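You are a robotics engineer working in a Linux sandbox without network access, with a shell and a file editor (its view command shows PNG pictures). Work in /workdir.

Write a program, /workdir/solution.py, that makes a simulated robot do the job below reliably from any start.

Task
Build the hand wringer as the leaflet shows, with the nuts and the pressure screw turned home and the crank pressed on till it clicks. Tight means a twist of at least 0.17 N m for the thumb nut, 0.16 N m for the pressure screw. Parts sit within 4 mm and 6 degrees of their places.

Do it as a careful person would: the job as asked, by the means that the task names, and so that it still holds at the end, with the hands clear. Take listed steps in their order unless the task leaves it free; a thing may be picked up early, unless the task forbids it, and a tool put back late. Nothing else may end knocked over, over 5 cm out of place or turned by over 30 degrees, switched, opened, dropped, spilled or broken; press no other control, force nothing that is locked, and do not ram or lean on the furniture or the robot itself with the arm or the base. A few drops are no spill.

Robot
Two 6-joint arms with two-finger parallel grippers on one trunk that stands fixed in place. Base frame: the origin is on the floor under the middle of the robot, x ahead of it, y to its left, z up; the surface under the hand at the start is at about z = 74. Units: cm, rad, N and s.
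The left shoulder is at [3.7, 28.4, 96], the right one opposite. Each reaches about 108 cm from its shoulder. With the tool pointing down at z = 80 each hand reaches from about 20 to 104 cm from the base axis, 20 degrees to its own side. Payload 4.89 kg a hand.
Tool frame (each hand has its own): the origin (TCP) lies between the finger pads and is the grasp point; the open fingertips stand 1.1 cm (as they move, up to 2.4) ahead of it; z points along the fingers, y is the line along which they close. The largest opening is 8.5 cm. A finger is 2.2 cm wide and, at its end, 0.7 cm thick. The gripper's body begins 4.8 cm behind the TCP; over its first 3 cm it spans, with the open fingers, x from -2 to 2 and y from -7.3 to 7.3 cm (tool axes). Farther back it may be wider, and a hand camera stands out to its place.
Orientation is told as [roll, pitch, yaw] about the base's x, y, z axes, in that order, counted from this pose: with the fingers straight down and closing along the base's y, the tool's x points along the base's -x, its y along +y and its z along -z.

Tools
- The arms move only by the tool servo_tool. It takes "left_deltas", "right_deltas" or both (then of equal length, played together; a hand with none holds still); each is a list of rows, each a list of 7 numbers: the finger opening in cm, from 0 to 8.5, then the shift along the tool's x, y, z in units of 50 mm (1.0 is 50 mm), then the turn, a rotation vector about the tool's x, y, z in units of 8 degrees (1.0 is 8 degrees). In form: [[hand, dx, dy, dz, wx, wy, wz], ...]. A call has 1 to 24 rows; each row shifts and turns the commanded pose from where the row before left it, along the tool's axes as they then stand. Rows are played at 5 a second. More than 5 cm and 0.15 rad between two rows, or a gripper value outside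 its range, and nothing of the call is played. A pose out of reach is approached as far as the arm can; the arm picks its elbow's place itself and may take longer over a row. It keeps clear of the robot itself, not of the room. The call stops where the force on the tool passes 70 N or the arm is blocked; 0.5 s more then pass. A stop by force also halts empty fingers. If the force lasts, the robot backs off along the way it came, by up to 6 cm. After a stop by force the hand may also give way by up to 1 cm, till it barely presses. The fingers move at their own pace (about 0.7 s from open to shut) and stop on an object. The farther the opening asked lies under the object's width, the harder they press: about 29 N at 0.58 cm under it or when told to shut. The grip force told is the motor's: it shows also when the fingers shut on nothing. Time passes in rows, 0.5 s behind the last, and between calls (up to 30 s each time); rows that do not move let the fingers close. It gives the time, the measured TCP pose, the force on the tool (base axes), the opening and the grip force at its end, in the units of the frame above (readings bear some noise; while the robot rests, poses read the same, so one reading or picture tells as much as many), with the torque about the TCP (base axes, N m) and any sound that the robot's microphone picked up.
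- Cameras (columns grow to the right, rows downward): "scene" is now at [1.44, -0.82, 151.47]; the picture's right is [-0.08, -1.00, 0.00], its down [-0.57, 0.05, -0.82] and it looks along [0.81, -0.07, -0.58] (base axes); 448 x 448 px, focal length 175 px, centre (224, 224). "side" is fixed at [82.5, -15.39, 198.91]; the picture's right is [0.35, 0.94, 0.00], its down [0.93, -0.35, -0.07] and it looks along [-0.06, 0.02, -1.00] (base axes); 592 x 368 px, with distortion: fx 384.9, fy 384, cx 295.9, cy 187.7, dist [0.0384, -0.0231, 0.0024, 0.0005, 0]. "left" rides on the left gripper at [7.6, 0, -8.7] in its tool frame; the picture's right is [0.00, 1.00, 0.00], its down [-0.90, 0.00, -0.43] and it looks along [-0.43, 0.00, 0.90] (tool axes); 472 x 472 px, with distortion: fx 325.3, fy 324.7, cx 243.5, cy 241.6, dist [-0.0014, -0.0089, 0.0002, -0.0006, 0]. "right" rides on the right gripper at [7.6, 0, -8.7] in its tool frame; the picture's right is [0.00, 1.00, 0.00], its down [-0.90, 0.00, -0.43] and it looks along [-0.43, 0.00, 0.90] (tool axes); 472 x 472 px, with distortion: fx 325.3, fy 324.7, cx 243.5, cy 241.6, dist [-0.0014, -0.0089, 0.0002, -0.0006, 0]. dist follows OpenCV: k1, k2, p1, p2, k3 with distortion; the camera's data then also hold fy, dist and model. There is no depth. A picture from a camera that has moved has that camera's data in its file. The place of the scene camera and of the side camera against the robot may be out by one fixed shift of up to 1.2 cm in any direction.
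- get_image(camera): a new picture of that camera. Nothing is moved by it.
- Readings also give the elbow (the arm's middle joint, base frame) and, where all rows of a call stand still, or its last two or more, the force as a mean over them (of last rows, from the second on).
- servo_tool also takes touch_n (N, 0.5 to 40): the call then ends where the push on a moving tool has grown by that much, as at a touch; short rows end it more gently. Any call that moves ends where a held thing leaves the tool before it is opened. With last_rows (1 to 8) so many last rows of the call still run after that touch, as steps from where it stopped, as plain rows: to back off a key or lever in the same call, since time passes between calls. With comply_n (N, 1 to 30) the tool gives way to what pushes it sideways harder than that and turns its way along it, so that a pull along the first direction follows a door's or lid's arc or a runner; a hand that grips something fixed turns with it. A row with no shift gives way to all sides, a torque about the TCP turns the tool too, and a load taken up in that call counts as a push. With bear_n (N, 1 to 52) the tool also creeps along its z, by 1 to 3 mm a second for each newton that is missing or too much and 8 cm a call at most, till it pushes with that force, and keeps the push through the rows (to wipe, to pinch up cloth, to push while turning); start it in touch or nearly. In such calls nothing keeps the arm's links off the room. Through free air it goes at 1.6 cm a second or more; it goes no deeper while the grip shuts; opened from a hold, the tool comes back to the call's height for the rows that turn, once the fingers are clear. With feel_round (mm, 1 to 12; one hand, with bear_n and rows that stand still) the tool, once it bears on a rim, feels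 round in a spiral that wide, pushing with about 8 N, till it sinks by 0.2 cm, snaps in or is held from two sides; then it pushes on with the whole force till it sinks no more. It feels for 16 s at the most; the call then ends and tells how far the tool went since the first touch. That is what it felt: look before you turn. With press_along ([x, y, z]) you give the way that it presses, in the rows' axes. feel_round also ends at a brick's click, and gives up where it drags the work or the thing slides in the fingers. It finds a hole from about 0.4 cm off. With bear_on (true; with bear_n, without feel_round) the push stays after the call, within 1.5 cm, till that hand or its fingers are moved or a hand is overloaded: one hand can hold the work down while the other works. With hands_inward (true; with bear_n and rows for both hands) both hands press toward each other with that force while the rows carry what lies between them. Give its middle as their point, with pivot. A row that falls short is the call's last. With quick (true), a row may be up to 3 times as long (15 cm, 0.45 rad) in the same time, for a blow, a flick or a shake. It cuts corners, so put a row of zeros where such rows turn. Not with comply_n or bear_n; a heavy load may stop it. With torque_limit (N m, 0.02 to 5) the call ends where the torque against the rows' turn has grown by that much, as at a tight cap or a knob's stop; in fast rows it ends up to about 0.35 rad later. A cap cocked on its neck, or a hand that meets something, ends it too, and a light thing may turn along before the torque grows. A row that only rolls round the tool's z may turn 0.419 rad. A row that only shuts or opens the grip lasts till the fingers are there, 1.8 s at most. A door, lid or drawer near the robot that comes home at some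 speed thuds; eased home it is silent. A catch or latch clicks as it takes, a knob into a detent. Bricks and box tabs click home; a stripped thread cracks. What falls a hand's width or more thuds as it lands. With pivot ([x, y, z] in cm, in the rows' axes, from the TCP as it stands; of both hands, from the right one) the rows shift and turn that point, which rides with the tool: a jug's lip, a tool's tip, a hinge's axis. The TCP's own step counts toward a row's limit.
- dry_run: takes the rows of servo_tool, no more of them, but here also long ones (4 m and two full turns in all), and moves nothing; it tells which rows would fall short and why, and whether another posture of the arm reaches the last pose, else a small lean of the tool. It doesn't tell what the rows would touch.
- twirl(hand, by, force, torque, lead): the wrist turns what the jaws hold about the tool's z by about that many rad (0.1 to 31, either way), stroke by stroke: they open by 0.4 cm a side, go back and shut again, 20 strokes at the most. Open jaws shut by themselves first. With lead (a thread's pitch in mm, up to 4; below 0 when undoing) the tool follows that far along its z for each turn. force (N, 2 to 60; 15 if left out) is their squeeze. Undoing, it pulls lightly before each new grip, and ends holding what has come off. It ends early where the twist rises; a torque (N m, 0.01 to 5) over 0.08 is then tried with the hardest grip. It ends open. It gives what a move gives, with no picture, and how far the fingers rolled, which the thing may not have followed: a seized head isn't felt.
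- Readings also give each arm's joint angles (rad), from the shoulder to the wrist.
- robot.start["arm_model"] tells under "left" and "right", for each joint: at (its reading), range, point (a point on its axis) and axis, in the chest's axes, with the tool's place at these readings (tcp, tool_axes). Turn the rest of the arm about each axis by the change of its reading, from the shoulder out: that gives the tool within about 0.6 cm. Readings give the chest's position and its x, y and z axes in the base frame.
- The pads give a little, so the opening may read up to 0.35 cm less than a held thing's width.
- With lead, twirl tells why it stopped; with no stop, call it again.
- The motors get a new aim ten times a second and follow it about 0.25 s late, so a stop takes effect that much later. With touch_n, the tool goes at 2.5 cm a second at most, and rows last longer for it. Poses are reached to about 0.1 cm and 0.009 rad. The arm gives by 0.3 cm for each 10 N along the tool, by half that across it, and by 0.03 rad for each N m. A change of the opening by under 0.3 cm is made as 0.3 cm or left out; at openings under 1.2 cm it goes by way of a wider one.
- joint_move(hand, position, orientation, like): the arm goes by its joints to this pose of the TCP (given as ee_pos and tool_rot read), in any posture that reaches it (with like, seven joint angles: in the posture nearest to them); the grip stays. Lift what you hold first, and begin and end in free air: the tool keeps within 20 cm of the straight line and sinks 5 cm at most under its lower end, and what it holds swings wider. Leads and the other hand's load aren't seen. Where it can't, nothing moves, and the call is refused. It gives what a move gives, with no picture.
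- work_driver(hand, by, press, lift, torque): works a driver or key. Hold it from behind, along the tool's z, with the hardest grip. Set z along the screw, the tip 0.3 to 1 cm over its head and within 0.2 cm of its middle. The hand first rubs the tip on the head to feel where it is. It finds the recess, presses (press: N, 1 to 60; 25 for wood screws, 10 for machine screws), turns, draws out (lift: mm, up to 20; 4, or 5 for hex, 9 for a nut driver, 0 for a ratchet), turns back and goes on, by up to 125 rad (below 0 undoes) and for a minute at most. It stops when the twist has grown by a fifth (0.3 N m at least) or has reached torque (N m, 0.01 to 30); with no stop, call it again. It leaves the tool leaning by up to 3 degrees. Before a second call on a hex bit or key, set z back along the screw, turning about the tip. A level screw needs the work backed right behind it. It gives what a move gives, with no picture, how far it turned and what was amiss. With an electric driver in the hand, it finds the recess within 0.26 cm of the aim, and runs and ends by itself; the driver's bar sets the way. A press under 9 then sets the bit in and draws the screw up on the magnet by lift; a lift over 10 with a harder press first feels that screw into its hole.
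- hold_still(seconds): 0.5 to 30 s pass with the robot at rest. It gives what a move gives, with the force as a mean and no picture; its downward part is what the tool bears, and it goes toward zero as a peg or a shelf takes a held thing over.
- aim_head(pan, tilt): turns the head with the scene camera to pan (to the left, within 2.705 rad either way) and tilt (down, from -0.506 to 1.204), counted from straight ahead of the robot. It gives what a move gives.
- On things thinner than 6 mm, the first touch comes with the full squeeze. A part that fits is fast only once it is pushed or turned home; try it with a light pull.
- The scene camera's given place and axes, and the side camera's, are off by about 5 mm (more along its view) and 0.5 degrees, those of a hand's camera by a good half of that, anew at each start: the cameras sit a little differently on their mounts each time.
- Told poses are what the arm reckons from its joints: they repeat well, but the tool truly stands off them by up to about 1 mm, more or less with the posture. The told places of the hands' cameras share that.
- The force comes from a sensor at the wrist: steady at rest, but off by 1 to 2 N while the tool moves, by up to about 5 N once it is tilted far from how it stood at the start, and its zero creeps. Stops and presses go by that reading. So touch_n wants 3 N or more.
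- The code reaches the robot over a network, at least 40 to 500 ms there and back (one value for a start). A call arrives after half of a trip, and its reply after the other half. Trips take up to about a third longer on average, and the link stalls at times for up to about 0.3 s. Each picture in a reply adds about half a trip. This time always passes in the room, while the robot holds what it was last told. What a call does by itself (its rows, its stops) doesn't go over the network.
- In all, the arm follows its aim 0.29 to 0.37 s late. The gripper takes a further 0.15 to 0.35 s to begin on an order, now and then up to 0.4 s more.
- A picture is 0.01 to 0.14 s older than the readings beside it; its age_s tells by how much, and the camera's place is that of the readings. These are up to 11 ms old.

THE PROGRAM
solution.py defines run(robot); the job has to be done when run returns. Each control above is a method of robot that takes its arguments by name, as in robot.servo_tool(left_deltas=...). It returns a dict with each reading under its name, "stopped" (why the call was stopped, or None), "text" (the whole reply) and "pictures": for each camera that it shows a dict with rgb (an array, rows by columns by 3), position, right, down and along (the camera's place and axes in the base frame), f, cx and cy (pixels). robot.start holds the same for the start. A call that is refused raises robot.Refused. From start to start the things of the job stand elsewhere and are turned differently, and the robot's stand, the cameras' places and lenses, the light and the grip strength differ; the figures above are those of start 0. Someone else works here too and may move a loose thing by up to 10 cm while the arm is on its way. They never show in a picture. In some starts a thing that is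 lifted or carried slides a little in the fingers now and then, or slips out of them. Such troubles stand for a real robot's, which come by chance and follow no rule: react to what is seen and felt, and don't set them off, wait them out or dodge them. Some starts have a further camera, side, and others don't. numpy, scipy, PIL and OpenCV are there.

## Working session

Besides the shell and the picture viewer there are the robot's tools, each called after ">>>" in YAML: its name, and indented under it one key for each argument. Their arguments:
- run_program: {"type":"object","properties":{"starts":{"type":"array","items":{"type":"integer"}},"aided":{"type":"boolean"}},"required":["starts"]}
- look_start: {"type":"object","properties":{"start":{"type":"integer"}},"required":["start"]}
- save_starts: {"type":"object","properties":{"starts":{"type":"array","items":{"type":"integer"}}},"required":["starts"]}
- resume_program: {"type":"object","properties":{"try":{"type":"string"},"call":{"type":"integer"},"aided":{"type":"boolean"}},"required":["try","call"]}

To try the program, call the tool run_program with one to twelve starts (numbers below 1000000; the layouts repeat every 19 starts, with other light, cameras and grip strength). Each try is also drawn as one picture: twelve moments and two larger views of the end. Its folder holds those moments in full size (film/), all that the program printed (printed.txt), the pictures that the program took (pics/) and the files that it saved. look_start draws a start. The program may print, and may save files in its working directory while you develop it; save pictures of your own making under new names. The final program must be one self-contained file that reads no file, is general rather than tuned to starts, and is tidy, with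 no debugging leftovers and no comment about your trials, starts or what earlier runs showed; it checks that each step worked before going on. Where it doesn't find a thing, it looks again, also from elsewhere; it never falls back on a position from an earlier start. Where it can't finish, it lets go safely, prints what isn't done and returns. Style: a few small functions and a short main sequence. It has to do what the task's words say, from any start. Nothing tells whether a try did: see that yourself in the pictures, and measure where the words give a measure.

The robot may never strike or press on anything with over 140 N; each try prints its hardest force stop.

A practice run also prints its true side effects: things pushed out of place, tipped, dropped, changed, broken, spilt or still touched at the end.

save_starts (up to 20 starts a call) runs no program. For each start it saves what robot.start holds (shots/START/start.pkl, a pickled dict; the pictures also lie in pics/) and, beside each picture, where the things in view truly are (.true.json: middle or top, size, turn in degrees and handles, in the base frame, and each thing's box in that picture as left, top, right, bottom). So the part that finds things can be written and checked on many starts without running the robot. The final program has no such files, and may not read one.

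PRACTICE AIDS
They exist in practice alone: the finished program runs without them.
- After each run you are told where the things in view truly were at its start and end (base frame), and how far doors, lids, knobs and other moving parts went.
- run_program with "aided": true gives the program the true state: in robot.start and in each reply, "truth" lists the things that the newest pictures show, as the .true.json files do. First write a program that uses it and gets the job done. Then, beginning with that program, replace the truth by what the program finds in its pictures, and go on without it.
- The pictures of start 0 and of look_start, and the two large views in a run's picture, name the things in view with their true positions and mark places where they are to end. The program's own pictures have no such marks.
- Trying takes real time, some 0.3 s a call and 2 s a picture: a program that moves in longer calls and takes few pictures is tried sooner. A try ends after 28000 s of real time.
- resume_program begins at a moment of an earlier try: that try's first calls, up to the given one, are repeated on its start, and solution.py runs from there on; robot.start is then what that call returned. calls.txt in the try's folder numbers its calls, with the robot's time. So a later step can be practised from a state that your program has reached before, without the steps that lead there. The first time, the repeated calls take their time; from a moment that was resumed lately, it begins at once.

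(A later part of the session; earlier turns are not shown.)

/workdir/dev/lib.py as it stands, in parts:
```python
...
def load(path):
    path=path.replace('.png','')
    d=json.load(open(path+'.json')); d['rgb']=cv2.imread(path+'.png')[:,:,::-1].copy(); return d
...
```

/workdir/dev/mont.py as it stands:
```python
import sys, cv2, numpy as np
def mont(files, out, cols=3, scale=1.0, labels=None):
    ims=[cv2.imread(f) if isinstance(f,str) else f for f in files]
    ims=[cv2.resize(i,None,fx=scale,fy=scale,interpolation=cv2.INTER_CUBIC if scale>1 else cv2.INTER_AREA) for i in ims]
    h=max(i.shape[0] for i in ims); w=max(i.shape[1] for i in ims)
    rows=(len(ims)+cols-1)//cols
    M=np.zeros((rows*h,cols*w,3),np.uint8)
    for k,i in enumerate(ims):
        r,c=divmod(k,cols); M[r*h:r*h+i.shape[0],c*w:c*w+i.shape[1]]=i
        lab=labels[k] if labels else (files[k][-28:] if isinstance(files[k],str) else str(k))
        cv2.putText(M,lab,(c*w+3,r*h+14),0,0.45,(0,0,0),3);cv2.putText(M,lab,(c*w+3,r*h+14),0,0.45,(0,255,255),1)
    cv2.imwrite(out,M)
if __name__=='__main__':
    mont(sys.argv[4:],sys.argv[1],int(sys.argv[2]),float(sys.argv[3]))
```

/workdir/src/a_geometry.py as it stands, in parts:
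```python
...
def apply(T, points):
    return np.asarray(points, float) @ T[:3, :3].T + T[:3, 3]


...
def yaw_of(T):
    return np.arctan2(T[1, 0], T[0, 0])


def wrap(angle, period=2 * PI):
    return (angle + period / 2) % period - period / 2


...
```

>>> run_program:
  starts: [0,1,3,4,5,6,7,8,9,10]
  aided: true

```text
start 0: the program ran to its end; ended at 159 s after 98 calls; force stops 0; side effects: none; picture: runs/024_start0/film.png
truly, at the start (base frame, cm): wringer frame middle [87.9, -12.1, 84.9], turned -91.0 degrees; drip pan middle [71.1, -41.9, 74.9], turned 5.0 degrees; bronze bearing middle [73.0, -7.0, 74.9], turned -173.0 degrees; bronze bearing middle [65.8, -24.2, 74.9], turned -106.0 degrees; middle bearing middle [61.4, -5.5, 75.9], turned -72.0 degrees; middle bearing middle [61.9, 2.1, 75.9], turned -150.0 degrees; top bearing middle [72.2, -24.5, 75.1], turned -142.0 degrees; top bearing middle [68.6, -31.4, 75.1], turned 71.0 degrees; drive roller middle [80.9, 7.9, 76.7], turned 92.0 degrees; top roller middle [79.4, 14.9, 76.7], turned -88.0 degrees; leaf spring middle [83.9, 40.6, 75.6], turned 171.0 degrees; thrust cup middle [62.5, -34.6, 74.7], turned -179.0 degrees; top bridge middle [77.0, 25.6, 75.0], turned -4.0 degrees; feed board middle [78.3, -49.4, 74.5], turned -1.0 degrees; feed board middle [82.2, -60.9, 74.5], turned 173.0 degrees; thumb nut middle [67.7, -4.8, 74.7], turned -39.0 degrees
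truly, at the end (base frame, cm): wringer frame middle [87.9, -12.1, 84.9], turned -91.0 degrees; drip pan middle [71.1, -41.9, 74.9], turned 5.0 degrees; bronze bearing middle [73.0, -7.0, 74.9], turned -173.0 degrees; bronze bearing middle [65.8, -24.2, 74.9], turned -106.0 degrees; middle bearing middle [61.4, -5.5, 75.9], turned -72.0 degrees; middle bearing middle [61.9, 2.1, 75.9], turned -150.0 degrees; top bearing middle [72.2, -24.5, 75.1], turned -142.0 degrees; top bearing middle [68.6, -31.4, 75.1], turned 71.0 degrees; drive roller middle [80.9, 7.9, 76.7], turned 92.0 degrees; top roller middle [79.4, 14.9, 76.7], turned -88.0 degrees; leaf spring middle [83.9, 40.6, 75.6], turned 171.0 degrees; thrust cup middle [62.5, -34.6, 74.7], turned -179.0 degrees; top bridge middle [77.0, 25.6, 75.0], turned -4.0 degrees; feed board middle [78.3, -49.4, 74.5], turned -1.0 degrees; feed board middle [82.2, -60.9, 74.5], turned 173.0 degrees; thumb nut middle [67.7, -4.8, 74.7], turned -39.0 degrees
steps 3 time 158.9 cpu 36

start 1: the program ran to its end; ended at 185 s after 99 calls; force stops 0; side effects: none; picture: runs/024_start1/film.png
truly, at the start (base frame, cm): wringer frame middle [68.6, 2.4, 84.9], turned -88.0 degrees; drip pan middle [48.8, -28.8, 74.9], turned 6.0 degrees; bronze bearing middle [46.5, 15.3, 74.9], turned -83.0 degrees; bronze bearing middle [43.5, -18.8, 74.9], turned -106.0 degrees; middle bearing middle [50.5, -10.5, 75.9], turned -165.0 degrees; middle bearing middle [49.5, 9.3, 75.9], turned -81.0 degrees; top bearing middle [42.2, 4.1, 75.1], turned -89.0 degrees; top bearing middle [43.4, -11.9, 75.1], turned -109.0 degrees; drive roller middle [59.1, 22.0, 76.7], turned 90.0 degrees; top roller middle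 [57.8, 29.0, 76.7], turned -90.0 degrees; leaf spring middle [59.7, 54.5, 75.6], turned 139.0 degrees; thrust cup middle [83.4, -35.8, 74.7], turned 169.0 degrees; top bridge middle [57.2, 38.8, 75.0], turned 1.0 degrees; feed board middle [56.9, -36.7, 74.5], turned -1.0 degrees; feed board middle [64.4, -49.0, 74.5], turned 4.0 degrees; thumb nut middle [39.7, 14.5, 74.7], turned -106.0 degrees
truly, at the end (base frame, cm): wringer frame middle [68.6, 2.4, 84.9], turned -88.0 degrees; drip pan middle [48.8, -28.8, 74.9], turned 6.0 degrees; bronze bearing middle [46.5, 15.3, 74.9], turned -83.0 degrees; bronze bearing middle [43.5, -18.8, 74.9], turned -106.0 degrees; middle bearing middle [50.5, -10.5, 75.9], turned -165.0 degrees; middle bearing middle [49.5, 9.3, 75.9], turned -81.0 degrees; top bearing middle [42.2, 4.1, 75.1], turned -89.0 degrees; top bearing middle [43.4, -11.9, 75.1], turned -109.0 degrees; drive roller middle [59.1, 22.0, 76.7], turned 90.0 degrees; top roller middle [57.8, 29.0, 76.7], turned -90.0 degrees; leaf spring middle [59.7, 54.5, 75.6], turned 139.0 degrees; thrust cup middle [83.4, -35.8, 74.7], turned 169.0 degrees; top bridge middle [57.2, 38.8, 75.0], turned 1.0 degrees; feed board middle [56.9, -36.7, 74.5], turned -1.0 degrees; feed board middle [64.4, -49.0, 74.5], turned 4.0 degrees; thumb nut middle [39.7, 14.5, 74.7], turned -106.0 degrees
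steps 3 time 184.2 cpu 39

start 3: the program ran to its end; ended at 212 s after 98 calls; force stops 0; side effects: none; picture: runs/024_start3/film.png
truly, at the start (base frame, cm): wringer frame middle [83.1, -18.2, 84.9], turned -84.0 degrees; drip pan middle [66.4, -46.5, 74.9], turned -10.0 degrees; bronze bearing middle [57.2, 1.8, 74.9], turned -3.0 degrees; bronze bearing middle [56.1, 9.4, 74.9], turned -139.0 degrees; middle bearing middle [59.6, -17.3, 75.9], turned -20.0 degrees; middle bearing middle [67.0, -13.1, 75.9], turned 79.0 degrees; top bearing middle [68.5, -29.4, 75.1], turned 96.0 degrees; top bearing middle [57.1, -37.5, 75.1], turned -159.0 degrees; drive roller middle [74.6, 2.5, 76.7], turned 90.0 degrees; top roller middle [73.4, 9.6, 76.7], turned -90.0 degrees; leaf spring middle [72.3, 35.7, 75.6], turned 13.0 degrees; thrust cup middle [91.3, -40.4, 74.7], turned 72.0 degrees; top bridge middle [74.5, 19.0, 75.0], turned -1.0 degrees; feed board middle [72.8, -55.5, 74.5], turned 0.0 degrees; feed board middle [84.0, -68.1, 74.5], turned -158.0 degrees; thumb nut middle [59.9, -9.7, 74.7], turned -97.0 degrees
truly, at the end (base frame, cm): wringer frame middle [83.1, -18.2, 84.9], turned -84.0 degrees; drip pan middle [66.4, -46.5, 74.9], turned -10.0 degrees; bronze bearing middle [57.2, 1.8, 74.9], turned -3.0 degrees; bronze bearing middle [56.1, 9.4, 74.9], turned -139.0 degrees; middle bearing middle [59.6, -17.3, 75.9], turned -20.0 degrees; middle bearing middle [67.0, -13.1, 75.9], turned 79.0 degrees; top bearing middle [68.5, -29.4, 75.1], turned 96.0 degrees; top bearing middle [57.1, -37.5, 75.1], turned -159.0 degrees; drive roller middle [74.6, 2.5, 76.7], turned 90.0 degrees; top roller middle [73.4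, 9.6, 76.7], turned -90.0 degrees; leaf spring middle [72.3, 35.7, 75.6], turned 13.0 degrees; thrust cup middle [91.3, -40.4, 74.7], turned 72.0 degrees; top bridge middle [74.5, 19.0, 75.0], turned -1.0 degrees; feed board middle [72.8, -55.5, 74.5], turned 0.0 degrees; feed board middle [84.0, -68.1, 74.5], turned -158.0 degrees; thumb nut middle [59.9, -9.7, 74.7], turned -97.0 degrees
steps 3 time 210.6 cpu 38

start 4: the program ran to its end; ended at 325 s after 186 calls; force stops 0; side effects: none; picture: runs/024_start4/film.png
truly, at the start (base frame, cm): wringer frame middle [82.7, -18.1, 84.9], turned -98.0 degrees; drip pan middle [61.6, -46.4, 74.9], turned -177.0 degrees; bronze bearing middle [56.8, -4.9, 74.9], turned -109.0 degrees; bronze bearing middle [60.3, -17.5, 74.9], turned -74.0 degrees; middle bearing middle [58.2, -25.4, 75.9], turned -91.0 degrees; middle bearing middle [65.3, -6.8, 75.9], turned 167.0 degrees; top bearing middle [67.1, -22.7, 75.1], turned -11.0 degrees; top bearing middle [56.3, -33.3, 75.1], turned -105.0 degrees; drive roller middle [70.4, 1.6, 76.7], turned 91.0 degrees; top roller middle [69.1, 8.7, 76.7], turned -89.0 degrees; leaf spring middle [76.7, 35.6, 75.6], turned 165.0 degrees; thrust cup middle [66.2, -30.9, 74.7], turned 15.0 degrees; top bridge middle [76.9, 17.8, 75.0], turned 2.0 degrees; feed board middle [70.7, -54.1, 74.5], turned 2.0 degrees; feed board middle [73.8, -71.5, 74.5], turned 48.0 degrees; thumb nut middle [76.8, 25.0, 74.7], turned -87.0 degrees
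truly, at the end (base frame, cm): wringer frame middle [82.7, -18.1, 84.9], turned -98.0 degrees; drip pan middle [61.6, -46.4, 74.9], turned -177.0 degrees; bronze bearing middle [56.8, -4.9, 74.9], turned -109.0 degrees; bronze bearing middle [60.3, -17.5, 74.9], turned -74.0 degrees; middle bearing middle [58.2, -25.4, 75.9], turned -91.0 degrees; middle bearing middle [65.3, -6.8, 75.9], turned 167.0 degrees; top bearing middle [67.1, -22.7, 75.1], turned -11.0 degrees; top bearing middle [56.3, -33.3, 75.1], turned -105.0 degrees; drive roller middle [70.4, 1.6, 76.7], turned 91.0 degrees; top roller middle [69.1, 8.7, 76.7], turned -89.0 degrees; leaf spring middle [76.7, 35.6, 75.6], turned 165.0 degrees; thrust cup middle [66.2, -30.9, 74.7], turned 15.0 degrees; top bridge middle [76.9, 17.8, 75.0], turned 2.0 degrees; feed board middle [70.7, -54.1, 74.5], turned 2.0 degrees; feed board middle [73.8, -71.5, 74.5], turned 48.0 degrees; thumb nut middle [76.8, 25.0, 74.7], turned -87.0 degrees
steps 3 time 324.6 cpu 89

start 5: the program ran to its end; ended at 168 s after 98 calls; force stops 0; side effects: none; picture: runs/024_start5/film.png
truly, at the start (base frame, cm): wringer frame middle [67.4, -8.6, 84.9], turned -91.0 degrees; drip pan middle [49.2, -38.4, 74.9], turned 2.0 degrees; bronze bearing middle [47.7, 4.0, 74.9], turned -87.0 degrees; bronze bearing middle [51.1, -13.2, 74.9], turned 99.0 degrees; middle bearing middle [49.7, -25.8, 75.9], turned -104.0 degrees; middle bearing middle [56.4, -28.8, 75.9], turned -140.0 degrees; top bearing middle [48.4, -3.4, 75.1], turned 49.0 degrees; top bearing middle [48.3, -31.9, 75.1], turned 82.0 degrees; drive roller middle [59.1, 11.2, 76.7], turned 90.0 degrees; top roller middle [57.9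, 18.3, 76.7], turned -90.0 degrees; leaf spring middle [52.9, 42.4, 75.6], turned -169.0 degrees; thrust cup middle [39.4, -25.8, 74.7], turned 14.0 degrees; top bridge middle [57.4, 27.8, 75.0], turned 2.0 degrees; feed board middle [57.8, -45.5, 74.5], turned 0.0 degrees; feed board middle [55.2, -56.5, 74.5], turned 175.0 degrees; thumb nut middle [42.1, 3.0, 74.7], turned 34.0 degrees
truly, at the end (base frame, cm): wringer frame middle [67.4, -8.6, 84.9], turned -91.0 degrees; drip pan middle [49.2, -38.4, 74.9], turned 2.0 degrees; bronze bearing middle [47.7, 4.0, 74.9], turned -87.0 degrees; bronze bearing middle [51.1, -13.2, 74.9], turned 99.0 degrees; middle bearing middle [49.7, -25.8, 75.9], turned -104.0 degrees; middle bearing middle [56.4, -28.8, 75.9], turned -140.0 degrees; top bearing middle [48.4, -3.4, 75.1], turned 49.0 degrees; top bearing middle [48.3, -31.9, 75.1], turned 82.0 degrees; drive roller middle [59.1, 11.2, 76.7], turned 90.0 degrees; top roller middle [57.9, 18.3, 76.7], turned -90.0 degrees; leaf spring middle [52.9, 42.4, 75.6], turned -169.0 degrees; thrust cup middle [39.4, -25.8, 74.7], turned 14.0 degrees; top bridge middle [57.4, 27.8, 75.0], turned 2.0 degrees; feed board middle [57.8, -45.5, 74.5], turned 0.0 degrees; feed board middle [55.2, -56.5, 74.5], turned 175.0 degrees; thumb nut middle [42.1, 3.0, 74.7], turned 34.0 degrees
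steps 3 time 168.0 cpu 40

start 6: the program ran to its end; ended at 195 s after 98 calls; force stops 0; side effects: none; picture: runs/024_start6/film.png
truly, at the start (base frame, cm): wringer frame middle [77.9, -23.9, 84.9], turned 178.0 degrees; drip pan middle [52.1, -47.4, 74.9], turned 3.0 degrees; bronze bearing middle [41.6, 3.1, 74.9], turned -172.0 degrees; bronze bearing middle [52.1, -28.9, 74.9], turned 69.0 degrees; middle bearing middle [56.5, -9.3, 75.9], turned -147.0 degrees; middle bearing middle [42.8, -12.2, 75.9], turned 173.0 degrees; top bearing middle [58.7, -21.2, 75.1], turned -106.0 degrees; top bearing middle [52.8, -35.0, 75.1], turned -101.0 degrees; drive roller middle [60.8, 1.5, 76.7], turned 90.0 degrees; top roller middle [59.5, 8.6, 76.7], turned -90.0 degrees; leaf spring middle [64.2, 30.0, 75.6], turned 7.0 degrees; thrust cup middle [50.3, -17.1, 74.7], turned -155.0 degrees; top bridge middle [57.8, 18.2, 75.0], turned 0.0 degrees; feed board middle [55.2, -55.3, 74.5], turned 1.0 degrees; feed board middle [56.1, -70.3, 74.5], turned -44.0 degrees; thumb nut middle [42.2, -30.5, 74.7], turned 90.0 degrees
truly, at the end (base frame, cm): wringer frame middle [77.9, -23.9, 84.9], turned 178.0 degrees; drip pan middle [52.1, -47.4, 74.9], turned 3.0 degrees; bronze bearing middle [41.6, 3.1, 74.9], turned -172.0 degrees; bronze bearing middle [52.1, -28.9, 74.9], turned 69.0 degrees; middle bearing middle [56.5, -9.3, 75.9], turned -147.0 degrees; middle bearing middle [42.8, -12.2, 75.9], turned 173.0 degrees; top bearing middle [58.7, -21.2, 75.1], turned -106.0 degrees; top bearing middle [52.8, -35.0, 75.1], turned -101.0 degrees; drive roller middle [60.8, 1.5, 76.7], turned 90.0 degrees; top roller middle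 [59.5, 8.6, 76.7], turned -90.0 degrees; leaf spring middle [64.2, 30.0, 75.6], turned 7.0 degrees; thrust cup middle [50.3, -17.1, 74.7], turned -155.0 degrees; top bridge middle [57.8, 18.2, 75.0], turned 0.0 degrees; feed board middle [55.2, -55.3, 74.5], turned 1.0 degrees; feed board middle [56.1, -70.3, 74.5], turned -44.0 degrees; thumb nut middle [42.2, -30.5, 74.7], turned 90.0 degrees
steps 3 time 194.2 cpu 42

start 7: the program ran to its end; ended at 168 s after 99 calls; force stops 0; side effects: none; picture: runs/024_start7/film.png
truly, at the start (base frame, cm): wringer frame middle [74.3, 2.2, 84.9], turned -88.0 degrees; drip pan middle [56.0, -27.0, 74.9], turned 2.0 degrees; bronze bearing middle [60.3, -7.5, 74.9], turned -86.0 degrees; bronze bearing middle [54.9, -18.3, 74.9], turned 138.0 degrees; middle bearing middle [47.1, -8.4, 75.9], turned -88.0 degrees; middle bearing middle [49.2, 8.5, 75.9], turned -98.0 degrees; top bearing middle [53.8, 2.9, 75.1], turned -80.0 degrees; top bearing middle [48.3, -13.6, 75.1], turned 113.0 degrees; drive roller middle [66.6, 22.2, 76.7], turned 88.0 degrees; top roller middle [65.7, 29.3, 76.7], turned -92.0 degrees; leaf spring middle [67.2, 53.1, 75.6], turned 146.0 degrees; thrust cup middle [49.0, -3.3, 74.7], turned -119.0 degrees; top bridge middle [69.7, 37.6, 75.0], turned -1.0 degrees; feed board middle [61.2, -37.4, 74.5], turned 3.0 degrees; feed board middle [59.2, -50.8, 74.5], turned 174.0 degrees; thumb nut middle [46.2, 20.2, 74.7], turned -100.0 degrees
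truly, at the end (base frame, cm): wringer frame middle [74.3, 2.2, 84.9], turned -88.0 degrees; drip pan middle [56.0, -27.0, 74.9], turned 2.0 degrees; bronze bearing middle [60.3, -7.5, 74.9], turned -86.0 degrees; bronze bearing middle [54.9, -18.3, 74.9], turned 138.0 degrees; middle bearing middle [47.1, -8.4, 75.9], turned -88.0 degrees; middle bearing middle [49.2, 8.5, 75.9], turned -98.0 degrees; top bearing middle [53.8, 2.9, 75.1], turned -80.0 degrees; top bearing middle [48.3, -13.6, 75.1], turned 113.0 degrees; drive roller middle [66.6, 22.2, 76.7], turned 88.0 degrees; top roller middle [65.7, 29.3, 76.7], turned -92.0 degrees; thrust cup middle [49.0, -3.3, 74.7], turned -119.0 degrees; top bridge middle [69.7, 37.6, 75.0], turned -1.0 degrees; feed board middle [61.2, -37.4, 74.5], turned 3.0 degrees; feed board middle [59.2, -50.8, 74.5], turned 174.0 degrees; thumb nut middle [46.2, 20.2, 74.7], turned -100.0 degrees; thumb nut middle [53.9, 14.8, 74.7], turned -9.0 degrees
steps 3 time 167.6 cpu 39

start 8: the program ran to its end; ended at 186 s after 99 calls; force stops 0; side effects: none; picture: runs/024_start8/film.png
truly, at the start (base frame, cm): wringer frame middle [71.6, -22.2, 84.9], turned -177.0 degrees; drip pan middle [46.1, -38.8, 74.9], turned 115.0 degrees; bronze bearing middle [49.9, -4.1, 74.9], turned 94.0 degrees; bronze bearing middle [66.5, -4.3, 74.9], turned -119.0 degrees; middle bearing middle [46.3, -24.6, 75.9], turned -127.0 degrees; middle bearing middle [40.4, -10.1, 75.9], turned -163.0 degrees; top bearing middle [52.6, -12.6, 75.1], turned 7.0 degrees; top bearing middle [56.5, -35.6, 75.1], turned 10.0 degrees; drive roller middle [58.9, 2.4, 76.7], turned 91.0 degrees; top roller middle [57.6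, 9.5, 76.7], turned -89.0 degrees; leaf spring middle [59.9, 32.6, 75.6], turned -7.0 degrees; thrust cup middle [81.4, -57.4, 74.7], turned 139.0 degrees; top bridge middle [56.9, 18.7, 75.0], turned 6.0 degrees; feed board middle [58.4, -56.3, 74.5], turned 180.0 degrees; feed board middle [69.8, -68.1, 74.5], turned -159.0 degrees; thumb nut middle [47.6, -10.7, 74.7], turned -12.0 degrees
truly, at the end (base frame, cm): wringer frame middle [71.6, -22.2, 84.9], turned -177.0 degrees; drip pan middle [46.1, -38.8, 74.9], turned 115.0 degrees; bronze bearing middle [49.9, -4.1, 74.9], turned 94.0 degrees; bronze bearing middle [66.5, -4.3, 74.9], turned -119.0 degrees; middle bearing middle [46.3, -24.6, 75.9], turned -127.0 degrees; middle bearing middle [40.4, -10.1, 75.9], turned -163.0 degrees; top bearing middle [52.6, -12.6, 75.1], turned 7.0 degrees; top bearing middle [56.5, -35.6, 75.1], turned 10.0 degrees; drive roller middle [58.9, 2.4, 76.7], turned 91.0 degrees; top roller middle [57.6, 9.5, 76.7], turned -89.0 degrees; leaf spring middle [59.9, 32.6, 75.6], turned -7.0 degrees; thrust cup middle [81.4, -57.4, 74.7], turned 139.0 degrees; top bridge middle [56.9, 18.7, 75.0], turned 6.0 degrees; feed board middle [58.4, -56.3, 74.5], turned 180.0 degrees; feed board middle [69.8, -68.1, 74.5], turned -159.0 degrees; thumb nut middle [47.6, -10.7, 74.7], turned -12.0 degrees
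steps 3 time 185.5 cpu 38

start 9: the program ran to its end; ended at 161 s after 99 calls; force stops 0; side effects: none; picture: runs/024_start9/film.png
truly, at the start (base frame, cm): wringer frame middle [68.9, 1.5, 84.9], turned -88.0 degrees; drip pan middle [53.3, -24.6, 74.9], turned -170.0 degrees; bronze bearing middle [45.4, 30.1, 74.9], turned 82.0 degrees; bronze bearing middle [50.2, -2.9, 74.9], turned -101.0 degrees; middle bearing middle [54.3, -16.2, 75.9], turned 14.0 degrees; middle bearing middle [56.1, 12.0, 75.9], turned 167.0 degrees; top bearing middle [47.2, 4.6, 75.1], turned -51.0 degrees; top bearing middle [78.2, -19.1, 75.1], turned 21.0 degrees; drive roller middle [64.2, 22.9, 76.7], turned 94.0 degrees; top roller middle [62.6, 29.9, 76.7], turned -86.0 degrees; leaf spring middle [56.7, 55.4, 75.6], turned -146.0 degrees; thrust cup middle [57.2, 4.8, 74.7], turned -15.0 degrees; top bridge middle [63.8, 38.6, 75.0], turned 0.0 degrees; feed board middle [62.8, -35.5, 74.5], turned 0.0 degrees; feed board middle [74.9, -46.2, 74.5], turned -19.0 degrees; thumb nut middle [52.4, -8.6, 74.7], turned 0.0 degrees
truly, at the end (base frame, cm): wringer frame middle [68.9, 1.5, 84.9], turned -88.0 degrees; drip pan middle [53.3, -24.6, 74.9], turned -170.0 degrees; bronze bearing middle [45.4, 30.1, 74.9], turned 82.0 degrees; bronze bearing middle [50.2, -2.9, 74.9], turned -101.0 degrees; middle bearing middle [54.3, -16.2, 75.9], turned 14.0 degrees; middle bearing middle [56.1, 12.0, 75.9], turned 167.0 degrees; top bearing middle [47.2, 4.6, 75.1], turned -51.0 degrees; top bearing middle [78.2, -19.1, 75.1], turned 21.0 degrees; drive roller middle [64.2, 22.9, 76.7], turned 94.0 degrees; top roller middle [62.6, 29.9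, 76.7], turned -86.0 degrees; leaf spring middle [56.7, 55.4, 75.6], turned -146.0 degrees; thrust cup middle [57.2, 4.8, 74.7], turned -15.0 degrees; top bridge middle [63.8, 38.6, 75.0], turned 0.0 degrees; feed board middle [62.8, -35.5, 74.5], turned 0.0 degrees; feed board middle [74.9, -46.2, 74.5], turned -19.0 degrees; thumb nut middle [52.4, -8.6, 74.7], turned 0.0 degrees
steps 3 time 161.2 cpu 39

start 10: the program ran to its end; ended at 177 s after 98 calls; force stops 0; side effects: none; picture: runs/024_start10/film.png
truly, at the start (base frame, cm): wringer frame middle [88.6, -5.7, 84.9], turned -90.0 degrees; drip pan middle [69.7, -37.5, 74.9], turned -4.0 degrees; bronze bearing middle [75.1, 1.5, 74.9], turned -50.0 degrees; bronze bearing middle [77.0, -27.2, 74.9], turned -114.0 degrees; middle bearing middle [69.6, -30.0, 75.9], turned 43.0 degrees; middle bearing middle [63.1, 6.0, 75.9], turned -106.0 degrees; top bearing middle [65.8, -9.9, 75.1], turned -77.0 degrees; top bearing middle [62.7, -26.7, 75.1], turned 66.0 degrees; drive roller middle [81.0, 12.8, 76.7], turned 90.0 degrees; top roller middle [79.8, 19.9, 76.7], turned -90.0 degrees; leaf spring middle [82.5, 41.4, 75.6], turned -2.0 degrees; thrust cup middle [69.1, -5.2, 74.7], turned -82.0 degrees; top bridge middle [72.1, 31.6, 75.0], turned 1.0 degrees; feed board middle [77.8, -45.5, 74.5], turned 0.0 degrees; feed board middle [81.2, -56.3, 74.5], turned -1.0 degrees; thumb nut middle [76.2, -6.9, 74.7], turned 164.0 degrees
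truly, at the end (base frame, cm): wringer frame middle [88.6, -5.7, 84.9], turned -90.0 degrees; drip pan middle [69.7, -37.5, 74.9], turned -4.0 degrees; bronze bearing middle [75.1, 1.5, 74.9], turned -50.0 degrees; bronze bearing middle [77.0, -27.2, 74.9], turned -114.0 degrees; middle bearing middle [69.6, -30.0, 75.9], turned 43.0 degrees; middle bearing middle [63.1, 6.0, 75.9], turned -106.0 degrees; top bearing middle [65.8, -9.9, 75.1], turned -77.0 degrees; top bearing middle [62.7, -26.7, 75.1], turned 66.0 degrees; drive roller middle [81.0, 12.8, 76.7], turned 90.0 degrees; top roller middle [79.8, 19.9, 76.7], turned -90.0 degrees; leaf spring middle [82.5, 41.4, 75.6], turned -2.0 degrees; thrust cup middle [69.1, -5.2, 74.7], turned -82.0 degrees; top bridge middle [72.1, 31.6, 75.0], turned 1.0 degrees; feed board middle [77.8, -45.5, 74.5], turned 0.0 degrees; thumb nut middle [76.2, -6.9, 74.7], turned 164.0 degrees; thumb nut middle [74.7, -12.2, 74.7], turned -149.0 degrees
steps 3 time 177.0 cpu 36
```

```bash
cd /workdir; cat > dev/chk.py <<'E'
"compare surveyed state with shots truth"
exec(open('/workdir/dev/lib.py').read())
N={'wringer frame':'frame','top bridge':'bridge'}
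for run in sys.argv[1:]:
    s=int(run.split('start')[1].strip('/'))%19
    d=pickle.load(open(run+'/state_3.pk','rb'));tr={}
    for f in glob.glob('shots/%d/pics/*.true.json'%s):
        for o in json.load(open(f))['things']: tr[(o['name'],*o['centre'])]=o
    K={k.name:k for k in globals().values() if isinstance(k,Kind)};out=[]
    for o in tr.values():
        n=N.get(o['name'],o['name'])
        if n not in K: continue
        c=[(np.linalg.norm(apply(T,K[n].shape.centre)[:2]-o['centre'][:2]),T) for m,T,_ in d['things'] if m==n]
        e,T=min(c,key=lambda c:c[0],default=(99,None))
        if e>.45: out.append('%s %.1f'%(n,e))
        if n=='frame': out.append('frame yaw err %.1f'%np.degrees(wrap(yaw_of(T)-np.radians(o['yaw']))))
    miss=[k.name for k in K.values() if k.count!=sum(m==k.name for m,_,_ in d['things'])]
    log=open(run+'/log.txt').read()
    print(s,out,'MISSING',miss,[l for l in log.splitlines() if l.startswith(('lettering','TROUBLE'))],'min merit',sorted((float(l.split('[')[0].split()[-1]),l.split()[2]) for l in log.splitlines() if l.startswith('found'))[:2])
E
python3 dev/chk.py runs/024_start*; grep found runs/024_start4/log.txt | tail -5
```

```text
0 ['frame yaw err 0.2'] MISSING [] ['lettering 0.51'] min merit [(0.39, 'cup'), (0.42, 'bearing')]
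1 ['frame yaw err -0.3'] MISSING [] ['lettering 0.43'] min merit [(0.38, 'bearing'), (0.38, 'cup')]
10 ['frame yaw err -0.1', 'drive roller 2.3'] MISSING [] ['lettering 0.48'] min merit [(0.37, 'screw'), (0.38, 'bearing')]
3 ['frame yaw err 0.0', 'thrust cup 54.9'] MISSING [] ['lettering 0.56'] min merit [(0.29, 'cup'), (0.34, 'bearing')]
4 ['frame yaw err 0.1', 'drive roller 99.0', 'top roller 99.0', 'leaf spring 99.0', 'bridge 99.0', 'thumb nut 39.2'] MISSING ['roller cradle', 'drive roller', 'top roller', 'leaf spring', 'bridge'] ['lettering 0.58'] min merit [(0.27, 'nut'), (0.38, 'bearing')]
5 ['frame yaw err 0.0', 'thrust cup 18.3'] MISSING [] ['lettering 0.55'] min merit [(0.28, 'cup'), (0.38, 'nut')]
6 ['frame yaw err -0.0'] MISSING [] ['lettering 0.04'] min merit [(0.31, 'bearing'), (0.45, 'nut')]
7 ['frame yaw err 0.4'] MISSING [] ['lettering 0.47'] min merit [(0.26, 'bearing'), (0.32, 'spring')]
8 ['frame yaw err 0.1'] MISSING [] ['lettering 0.58'] min merit [(0.43, 'bearing'), (0.45, 'bearing')]
9 ['frame yaw err -0.3'] MISSING [] ['lettering 0.45'] min merit [(0.35, '0.35'), (0.39, 'screw')]
found bronze bearing 0.44 [ 60.33 -17.57  73.96] [  0.   -0.  106.6]
found pressure screw 0.42 [ 97.63 -35.59  74.86] [ 90.   -0.  101.1]
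found middle bearing 0.38 [65.41 -6.76 73.99] [  0.    0.  -14.1]
found thumb nut 0.27 [120.76  -7.09  75.23] [90.  -0.  98.5]
found leaflet 0.51 [105.14   2.91  74.01] [ -0.1   0.1 -87.1]
```

>>> run_program:
  starts: [2,11,12,13,14,15,16,17,18]
  aided: true

```text
start 2: the program ran to its end; ended at 161 s after 98 calls; force stops 0; side effects: none; picture: runs/025_start2/film.png
truly, at the start (base frame, cm): wringer frame middle [70.7, -18.7, 84.9], turned -88.0 degrees; drip pan middle [94.8, -47.3, 74.9], turned 95.0 degrees; bronze bearing middle [52.3, -17.7, 74.9], turned -20.0 degrees; bronze bearing middle [45.8, -17.3, 74.9], turned -159.0 degrees; middle bearing middle [59.3, -46.8, 75.9], turned -13.0 degrees; middle bearing middle [46.5, 0.1, 75.9], turned 85.0 degrees; top bearing middle [48.2, -9.0, 75.1], turned -83.0 degrees; top bearing middle [50.0, -46.8, 75.1], turned -108.0 degrees; drive roller middle [65.8, 1.2, 76.7], turned 97.0 degrees; top roller middle [63.7, 8.1, 76.7], turned -83.0 degrees; leaf spring middle [62.7, 29.7, 75.6], turned 10.0 degrees; thrust cup middle [82.0, -41.5, 74.7], turned -130.0 degrees; top bridge middle [61.8, 17.9, 75.0], turned -2.0 degrees; feed board middle [64.8, -55.1, 74.5], turned -179.0 degrees; feed board middle [68.7, -66.7, 74.5], turned -23.0 degrees; thumb nut middle [53.8, -10.1, 74.7], turned 64.0 degrees
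truly, at the end (base frame, cm): wringer frame middle [70.7, -18.7, 84.9], turned -88.0 degrees; drip pan middle [94.8, -47.3, 74.9], turned 95.0 degrees; bronze bearing middle [52.3, -17.7, 74.9], turned -20.0 degrees; bronze bearing middle [45.8, -17.3, 74.9], turned -159.0 degrees; middle bearing middle [59.3, -46.8, 75.9], turned -13.0 degrees; middle bearing middle [46.5, 0.1, 75.9], turned 85.0 degrees; top bearing middle [48.2, -9.0, 75.1], turned -83.0 degrees; top bearing middle [50.0, -46.8, 75.1], turned -108.0 degrees; drive roller middle [65.8, 1.2, 76.7], turned 97.0 degrees; top roller middle [63.7, 8.1, 76.7], turned -83.0 degrees; leaf spring middle [62.7, 29.7, 75.6], turned 10.0 degrees; thrust cup middle [82.0, -41.5, 74.7], turned -130.0 degrees; top bridge middle [61.8, 17.9, 75.0], turned -2.0 degrees; feed board middle [64.8, -55.1, 74.5], turned -179.0 degrees; feed board middle [68.7, -66.7, 74.5], turned -23.0 degrees; thumb nut middle [53.8, -10.1, 74.7], turned 64.0 degrees
steps 3 time 160.7 cpu 33

start 11: the program ran to its end; ended at 179 s after 98 calls; force stops 0; side effects: none; picture: runs/025_start11/film.png
truly, at the start (base frame, cm): wringer frame middle [71.2, -12.6, 84.9], turned -89.0 degrees; drip pan middle [57.7, -47.3, 74.9], turned -170.0 degrees; bronze bearing middle [56.5, -16.7, 74.9], turned -177.0 degrees; bronze bearing middle [57.5, -8.1, 74.9], turned 90.0 degrees; middle bearing middle [58.6, -24.5, 75.9], turned -123.0 degrees; middle bearing middle [51.7, -15.1, 75.9], turned -5.0 degrees; top bearing middle [45.6, -12.5, 75.1], turned -68.0 degrees; top bearing middle [48.2, -25.0, 75.1], turned -170.0 degrees; drive roller middle [64.3, 6.3, 76.7], turned 88.0 degrees; top roller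 middle [63.3, 13.4, 76.7], turned -92.0 degrees; leaf spring middle [63.9, 41.4, 75.6], turned 25.0 degrees; thrust cup middle [56.7, -35.9, 74.7], turned -141.0 degrees; top bridge middle [64.3, 21.8, 75.0], turned 1.0 degrees; feed board middle [69.5, -68.7, 74.5], turned 16.0 degrees; feed board middle [59.8, -56.5, 74.5], turned 180.0 degrees; thumb nut middle [46.2, -3.1, 74.7], turned -159.0 degrees
truly, at the end (base frame, cm): wringer frame middle [71.2, -12.6, 84.9], turned -89.0 degrees; drip pan middle [57.7, -47.3, 74.9], turned -170.0 degrees; bronze bearing middle [56.5, -16.7, 74.9], turned -177.0 degrees; bronze bearing middle [57.5, -8.1, 74.9], turned 90.0 degrees; middle bearing middle [58.6, -24.5, 75.9], turned -123.0 degrees; middle bearing middle [51.7, -15.1, 75.9], turned -5.0 degrees; top bearing middle [45.6, -12.5, 75.1], turned -68.0 degrees; top bearing middle [48.2, -25.0, 75.1], turned -170.0 degrees; drive roller middle [64.3, 6.3, 76.7], turned 88.0 degrees; top roller middle [63.3, 13.4, 76.7], turned -92.0 degrees; leaf spring middle [63.9, 41.4, 75.6], turned 25.0 degrees; thrust cup middle [56.7, -35.9, 74.7], turned -141.0 degrees; top bridge middle [64.3, 21.8, 75.0], turned 1.0 degrees; feed board middle [69.5, -68.7, 74.5], turned 16.0 degrees; thumb nut middle [46.2, -3.1, 74.7], turned -159.0 degrees; thumb nut middle [45.3, 15.7, 74.7], turned 59.0 degrees
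steps 3 time 178.6 cpu 34

start 12: the program ran to its end; ended at 184 s after 98 calls; force stops 0; side effects: none; picture: runs/025_start12/film.png
truly, at the start (base frame, cm): wringer frame middle [83.4, -17.9, 84.9], turned -93.0 degrees; drip pan middle [64.6, -48.0, 74.9], turned -1.0 degrees; bronze bearing middle [67.9, -14.6, 74.9], turned 52.0 degrees; bronze bearing middle [66.9, -32.5, 74.9], turned -79.0 degrees; middle bearing middle [67.8, -38.8, 75.9], turned 137.0 degrees; middle bearing middle [60.1, -4.6, 75.9], turned -101.0 degrees; top bearing middle [60.8, -18.5, 75.1], turned -126.0 degrees; top bearing middle [59.5, -34.2, 75.1], turned 29.0 degrees; drive roller middle [73.2, 2.4, 76.7], turned 96.0 degrees; top roller middle [71.2, 9.3, 76.7], turned -84.0 degrees; leaf spring middle [80.3, 32.3, 75.6], turned -167.0 degrees; thrust cup middle [78.8, -49.1, 74.7], turned 24.0 degrees; top bridge middle [70.5, 21.4, 75.0], turned 5.0 degrees; feed board middle [75.6, -55.3, 74.5], turned 0.0 degrees; feed board middle [80.6, -67.2, 74.5], turned -18.0 degrees; thumb nut middle [54.6, -14.3, 74.7], turned 104.0 degrees
truly, at the end (base frame, cm): wringer frame middle [83.4, -17.9, 84.9], turned -93.0 degrees; drip pan middle [64.6, -48.0, 74.9], turned -1.0 degrees; bronze bearing middle [67.9, -14.6, 74.9], turned 52.0 degrees; bronze bearing middle [66.9, -32.5, 74.9], turned -79.0 degrees; middle bearing middle [67.8, -38.8, 75.9], turned 137.0 degrees; middle bearing middle [60.1, -4.6, 75.9], turned -101.0 degrees; top bearing middle [60.8, -18.5, 75.1], turned -126.0 degrees; top bearing middle [59.5, -34.2, 75.1], turned 29.0 degrees; drive roller middle [73.2, 2.4, 76.7], turned 96.0 degrees; top roller middle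 [71.2, 9.3, 76.7], turned -84.0 degrees; leaf spring middle [80.3, 32.3, 75.6], turned -167.0 degrees; thrust cup middle [78.8, -49.1, 74.7], turned 24.0 degrees; top bridge middle [70.5, 21.4, 75.0], turned 5.0 degrees; feed board middle [75.6, -55.3, 74.5], turned 0.0 degrees; feed board middle [80.6, -67.2, 74.5], turned -18.0 degrees; thumb nut middle [54.6, -14.3, 74.7], turned 104.0 degrees
steps 3 time 183.6 cpu 33

start 13: the program ran to its end; ended at 202 s after 98 calls; force stops 0; side effects: none; picture: runs/025_start13/film.png
truly, at the start (base frame, cm): wringer frame middle [77.9, -17.5, 84.9], turned -89.0 degrees; drip pan middle [59.1, -48.8, 74.9], turned -3.0 degrees; bronze bearing middle [56.5, -11.4, 74.9], turned 165.0 degrees; bronze bearing middle [54.5, -19.9, 74.9], turned -118.0 degrees; middle bearing middle [50.2, -28.3, 75.9], turned -17.0 degrees; middle bearing middle [65.1, -23.5, 75.9], turned 140.0 degrees; top bearing middle [65.1, -16.5, 75.1], turned 93.0 degrees; top bearing middle [56.0, -28.2, 75.1], turned -170.0 degrees; drive roller middle [72.0, 2.4, 76.7], turned 88.0 degrees; top roller middle [71.1, 9.6, 76.7], turned -92.0 degrees; leaf spring middle [72.8, 35.9, 75.6], turned 146.0 degrees; thrust cup middle [72.6, -46.3, 74.7], turned 60.0 degrees; top bridge middle [70.6, 18.9, 75.0], turned -180.0 degrees; feed board middle [86.5, -54.9, 74.5], turned 1.0 degrees; feed board middle [60.5, -66.9, 74.5], turned 109.0 degrees; thumb nut middle [62.4, -11.0, 74.7], turned -30.0 degrees
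truly, at the end (base frame, cm): wringer frame middle [77.9, -17.5, 84.9], turned -89.0 degrees; drip pan middle [59.1, -48.8, 74.9], turned -3.0 degrees; bronze bearing middle [56.5, -11.4, 74.9], turned 165.0 degrees; bronze bearing middle [54.5, -19.9, 74.9], turned -118.0 degrees; middle bearing middle [50.2, -28.3, 75.9], turned -17.0 degrees; middle bearing middle [65.1, -23.5, 75.9], turned 140.0 degrees; top bearing middle [65.1, -16.5, 75.1], turned 93.0 degrees; top bearing middle [56.0, -28.2, 75.1], turned -170.0 degrees; drive roller middle [72.0, 2.4, 76.7], turned 88.0 degrees; top roller middle [71.1, 9.6, 76.7], turned -92.0 degrees; leaf spring middle [72.8, 35.9, 75.6], turned 146.0 degrees; thrust cup middle [72.6, -46.3, 74.7], turned 60.0 degrees; top bridge middle [70.6, 18.9, 75.0], turned -180.0 degrees; feed board middle [86.5, -54.9, 74.5], turned 1.0 degrees; feed board middle [60.5, -66.9, 74.5], turned 109.0 degrees; thumb nut middle [62.4, -11.0, 74.7], turned -30.0 degrees
steps 3 time 200.8 cpu 35

start 14: the program ran to its end; ended at 158 s after 98 calls; force stops 0; side effects: none; picture: runs/025_start14/film.png
truly, at the start (base frame, cm): wringer frame middle [86.8, -6.8, 84.9], turned -85.0 degrees; drip pan middle [70.5, -38.9, 74.9], turned 7.0 degrees; bronze bearing middle [73.7, 5.6, 74.9], turned -88.0 degrees; bronze bearing middle [69.7, -29.2, 74.9], turned -135.0 degrees; middle bearing middle [62.8, -31.1, 75.9], turned 116.0 degrees; middle bearing middle [64.8, -3.4, 75.9], turned -75.0 degrees; top bearing middle [73.5, -1.9, 75.1], turned -67.0 degrees; top bearing middle [68.6, -14.4, 75.1], turned -154.0 degrees; drive roller middle [80.1, 12.0, 76.7], turned 90.0 degrees; top roller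 middle [78.8, 19.1, 76.7], turned -90.0 degrees; leaf spring middle [76.3, 38.3, 75.6], turned -13.0 degrees; thrust cup middle [70.5, -8.3, 74.7], turned 164.0 degrees; top bridge middle [76.2, 27.9, 75.0], turned 0.0 degrees; feed board middle [76.6, -47.0, 74.5], turned 3.0 degrees; feed board middle [92.6, -62.8, 74.5], turned 139.0 degrees; thumb nut middle [62.6, -10.6, 74.7], turned 168.0 degrees
truly, at the end (base frame, cm): wringer frame middle [86.8, -6.8, 84.9], turned -85.0 degrees; drip pan middle [70.5, -38.9, 74.9], turned 7.0 degrees; bronze bearing middle [73.7, 5.6, 74.9], turned -88.0 degrees; bronze bearing middle [69.7, -29.2, 74.9], turned -135.0 degrees; middle bearing middle [62.8, -31.1, 75.9], turned 116.0 degrees; middle bearing middle [64.8, -3.4, 75.9], turned -75.0 degrees; top bearing middle [73.5, -1.9, 75.1], turned -67.0 degrees; top bearing middle [68.6, -14.4, 75.1], turned -154.0 degrees; drive roller middle [80.1, 12.0, 76.7], turned 90.0 degrees; top roller middle [78.8, 19.1, 76.7], turned -90.0 degrees; leaf spring middle [76.3, 38.3, 75.6], turned -13.0 degrees; thrust cup middle [70.5, -8.3, 74.7], turned 164.0 degrees; top bridge middle [76.2, 27.9, 75.0], turned 0.0 degrees; feed board middle [76.6, -47.0, 74.5], turned 3.0 degrees; feed board middle [92.6, -62.8, 74.5], turned 139.0 degrees; thumb nut middle [62.6, -10.6, 74.7], turned 168.0 degrees
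steps 3 time 157.5 cpu 32

start 15: the program ran to its end; ended at 205 s after 98 calls; force stops 0; side effects: none; picture: runs/025_start15/film.png
truly, at the start (base frame, cm): wringer frame middle [84.4, -14.7, 84.9], turned -93.0 degrees; drip pan middle [64.1, -44.2, 74.9], turned 162.0 degrees; bronze bearing middle [57.7, 2.5, 74.9], turned -86.0 degrees; bronze bearing middle [58.0, -25.7, 74.9], turned 30.0 degrees; middle bearing middle [68.9, -10.2, 75.9], turned -116.0 degrees; middle bearing middle [60.5, -33.0, 75.9], turned -15.0 degrees; top bearing middle [56.4, 10.8, 75.1], turned 72.0 degrees; top bearing middle [70.2, -35.0, 75.1], turned 96.0 degrees; drive roller middle [78.3, 6.4, 76.7], turned 93.0 degrees; top roller middle [76.7, 13.4, 76.7], turned -87.0 degrees; leaf spring middle [74.6, 34.6, 75.6], turned 167.0 degrees; thrust cup middle [57.9, -10.8, 74.7], turned 121.0 degrees; top bridge middle [73.7, 22.7, 75.0], turned -4.0 degrees; feed board middle [105.4, -41.3, 74.5], turned 110.0 degrees; feed board middle [69.8, -54.7, 74.5], turned 3.0 degrees; thumb nut middle [67.4, -2.7, 74.7], turned 72.0 degrees
truly, at the end (base frame, cm): wringer frame middle [84.4, -14.7, 84.9], turned -93.0 degrees; drip pan middle [64.1, -44.2, 74.9], turned 162.0 degrees; bronze bearing middle [57.7, 2.5, 74.9], turned -86.0 degrees; bronze bearing middle [58.0, -25.7, 74.9], turned 30.0 degrees; middle bearing middle [68.9, -10.2, 75.9], turned -116.0 degrees; middle bearing middle [60.5, -33.0, 75.9], turned -15.0 degrees; top bearing middle [56.4, 10.8, 75.1], turned 72.0 degrees; top bearing middle [70.2, -35.0, 75.1], turned 96.0 degrees; drive roller middle [78.3, 6.4, 76.7], turned 93.0 degrees; top roller middle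 [76.7, 13.4, 76.7], turned -87.0 degrees; leaf spring middle [74.6, 34.6, 75.6], turned 167.0 degrees; thrust cup middle [57.9, -10.8, 74.7], turned 121.0 degrees; top bridge middle [73.7, 22.7, 75.0], turned -4.0 degrees; feed board middle [105.4, -41.3, 74.5], turned 110.0 degrees; feed board middle [69.8, -54.7, 74.5], turned 3.0 degrees; thumb nut middle [67.4, -2.7, 74.7], turned 72.0 degrees
steps 3 time 204.4 cpu 33

start 16: the program ran to its end; ended at 165 s after 98 calls; force stops 0; side effects: none; picture: runs/025_start16/film.png
truly, at the start (base frame, cm): wringer frame middle [80.0, -13.7, 84.9], turned -90.0 degrees; drip pan middle [60.2, -40.2, 74.9], turned 6.0 degrees; bronze bearing middle [61.6, -0.9, 74.9], turned 171.0 degrees; bronze bearing middle [61.7, -30.7, 74.9], turned -18.0 degrees; middle bearing middle [56.3, -8.9, 75.9], turned 87.0 degrees; middle bearing middle [54.7, -0.2, 75.9], turned 174.0 degrees; top bearing middle [66.0, -11.4, 75.1], turned 79.0 degrees; top bearing middle [56.8, -57.9, 75.1], turned 155.0 degrees; drive roller middle [72.0, 7.1, 76.7], turned 94.0 degrees; top roller middle [70.3, 14.1, 76.7], turned -86.0 degrees; leaf spring middle [74.6, 34.3, 75.6], turned -12.0 degrees; thrust cup middle [75.5, -43.1, 74.7], turned -92.0 degrees; top bridge middle [67.8, 23.2, 75.0], turned 0.0 degrees; feed board middle [66.3, -50.1, 74.5], turned 1.0 degrees; feed board middle [71.8, -70.0, 74.5], turned 154.0 degrees; thumb nut middle [59.5, -16.6, 74.7], turned 36.0 degrees
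truly, at the end (base frame, cm): wringer frame middle [80.0, -13.7, 84.9], turned -90.0 degrees; drip pan middle [60.2, -40.2, 74.9], turned 6.0 degrees; bronze bearing middle [61.6, -0.9, 74.9], turned 171.0 degrees; bronze bearing middle [61.7, -30.7, 74.9], turned -18.0 degrees; middle bearing middle [56.3, -8.9, 75.9], turned 87.0 degrees; middle bearing middle [54.7, -0.2, 75.9], turned 174.0 degrees; top bearing middle [66.0, -11.4, 75.1], turned 79.0 degrees; top bearing middle [56.8, -57.9, 75.1], turned 155.0 degrees; drive roller middle [72.0, 7.1, 76.7], turned 94.0 degrees; top roller middle [70.3, 14.1, 76.7], turned -86.0 degrees; leaf spring middle [74.6, 34.3, 75.6], turned -12.0 degrees; thrust cup middle [75.5, -43.1, 74.7], turned -92.0 degrees; top bridge middle [67.8, 23.2, 75.0], turned 0.0 degrees; feed board middle [66.3, -50.1, 74.5], turned 1.0 degrees; feed board middle [71.8, -70.0, 74.5], turned 154.0 degrees; thumb nut middle [59.5, -16.6, 74.7], turned 36.0 degrees
steps 3 time 164.6 cpu 33

start 17: the program ran to its end; ended at 154 s after 98 calls; force stops 0; side effects: none; picture: runs/025_start17/film.png
truly, at the start (base frame, cm): wringer frame middle [81.3, -4.0, 84.9], turned -90.0 degrees; drip pan middle [67.3, -32.0, 74.9], turned -3.0 degrees; bronze bearing middle [70.7, 40.8, 74.9], turned -71.0 degrees; bronze bearing middle [68.0, -8.7, 74.9], turned 21.0 degrees; middle bearing middle [57.4, -11.1, 75.9], turned 112.0 degrees; middle bearing middle [67.3, -1.2, 75.9], turned 63.0 degrees; top bearing middle [59.6, -3.7, 75.1], turned -125.0 degrees; top bearing middle [66.6, -18.6, 75.1], turned 101.0 degrees; drive roller middle [74.1, 17.0, 76.7], turned 90.0 degrees; top roller middle [72.8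, 24.0, 76.7], turned -90.0 degrees; leaf spring middle [72.8, 50.3, 75.6], turned 165.0 degrees; thrust cup middle [67.0, -25.9, 74.7], turned -9.0 degrees; top bridge middle [72.8, 33.1, 75.0], turned -1.0 degrees; feed board middle [69.8, -39.7, 74.5], turned 3.0 degrees; feed board middle [75.8, -49.7, 74.5], turned 173.0 degrees; thumb nut middle [62.4, 11.0, 74.7], turned -70.0 degrees
truly, at the end (base frame, cm): wringer frame middle [81.3, -4.0, 84.9], turned -90.0 degrees; drip pan middle [67.3, -32.0, 74.9], turned -3.0 degrees; bronze bearing middle [70.7, 40.8, 74.9], turned -71.0 degrees; bronze bearing middle [68.0, -8.7, 74.9], turned 21.0 degrees; middle bearing middle [57.4, -11.1, 75.9], turned 112.0 degrees; middle bearing middle [67.3, -1.2, 75.9], turned 63.0 degrees; top bearing middle [59.6, -3.7, 75.1], turned -125.0 degrees; top bearing middle [66.6, -18.6, 75.1], turned 101.0 degrees; drive roller middle [74.1, 17.0, 76.7], turned 90.0 degrees; top roller middle [72.8, 24.0, 76.7], turned -90.0 degrees; leaf spring middle [72.8, 50.3, 75.6], turned 165.0 degrees; thrust cup middle [67.0, -25.9, 74.7], turned -9.0 degrees; top bridge middle [72.8, 33.1, 75.0], turned -1.0 degrees; feed board middle [69.8, -39.7, 74.5], turned 3.0 degrees; thumb nut middle [62.4, 11.0, 74.7], turned -70.0 degrees; thumb nut middle [57.0, 4.2, 74.7], turned -42.0 degrees
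steps 3 time 153.9 cpu 31

start 18: the program ran to its end; ended at 166 s after 99 calls; force stops 0; side effects: none; picture: runs/025_start18/film.png
truly, at the start (base frame, cm): wringer frame middle [68.4, 1.5, 84.9], turned -96.0 degrees; drip pan middle [50.1, -27.7, 74.9], turned -1.0 degrees; bronze bearing middle [46.6, 16.0, 74.9], turned 62.0 degrees; bronze bearing middle [41.8, 2.2, 74.9], turned -18.0 degrees; middle bearing middle [44.9, -5.0, 75.9], turned -172.0 degrees; middle bearing middle [41.0, 8.8, 75.9], turned 2.0 degrees; top bearing middle [52.4, 5.5, 75.1], turned 119.0 degrees; top bearing middle [47.6, -17.0, 75.1], turned -35.0 degrees; drive roller middle [60.2, 22.3, 76.7], turned 89.0 degrees; top roller middle [59.1, 29.4, 76.7], turned -91.0 degrees; leaf spring middle [61.6, 56.6, 75.6], turned 2.0 degrees; thrust cup middle [55.7, -2.5, 74.7], turned 80.0 degrees; top bridge middle [54.4, 41.7, 75.0], turned -13.0 degrees; feed board middle [57.8, -35.5, 74.5], turned 0.0 degrees; feed board middle [61.6, -52.4, 74.5], turned 90.0 degrees; thumb nut middle [41.4, 21.4, 74.7], turned 103.0 degrees
truly, at the end (base frame, cm): wringer frame middle [68.4, 1.5, 84.9], turned -96.0 degrees; drip pan middle [50.1, -27.7, 74.9], turned -1.0 degrees; bronze bearing middle [46.6, 16.0, 74.9], turned 62.0 degrees; bronze bearing middle [41.8, 2.2, 74.9], turned -18.0 degrees; middle bearing middle [44.9, -5.0, 75.9], turned -172.0 degrees; middle bearing middle [41.0, 8.8, 75.9], turned 2.0 degrees; top bearing middle [52.4, 5.5, 75.1], turned 119.0 degrees; top bearing middle [47.6, -17.0, 75.1], turned -35.0 degrees; drive roller middle [60.2, 22.3, 76.7], turned 89.0 degrees; top roller middle [59.1, 29.4, 76.7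], turned -91.0 degrees; leaf spring middle [61.6, 56.6, 75.6], turned 2.0 degrees; thrust cup middle [55.7, -2.5, 74.7], turned 80.0 degrees; top bridge middle [54.4, 41.7, 75.0], turned -13.0 degrees; feed board middle [57.8, -35.5, 74.5], turned 0.0 degrees; feed board middle [61.6, -52.4, 74.5], turned 90.0 degrees; thumb nut middle [41.4, 21.4, 74.7], turned 103.0 degrees
steps 3 time 166.2 cpu 34
```

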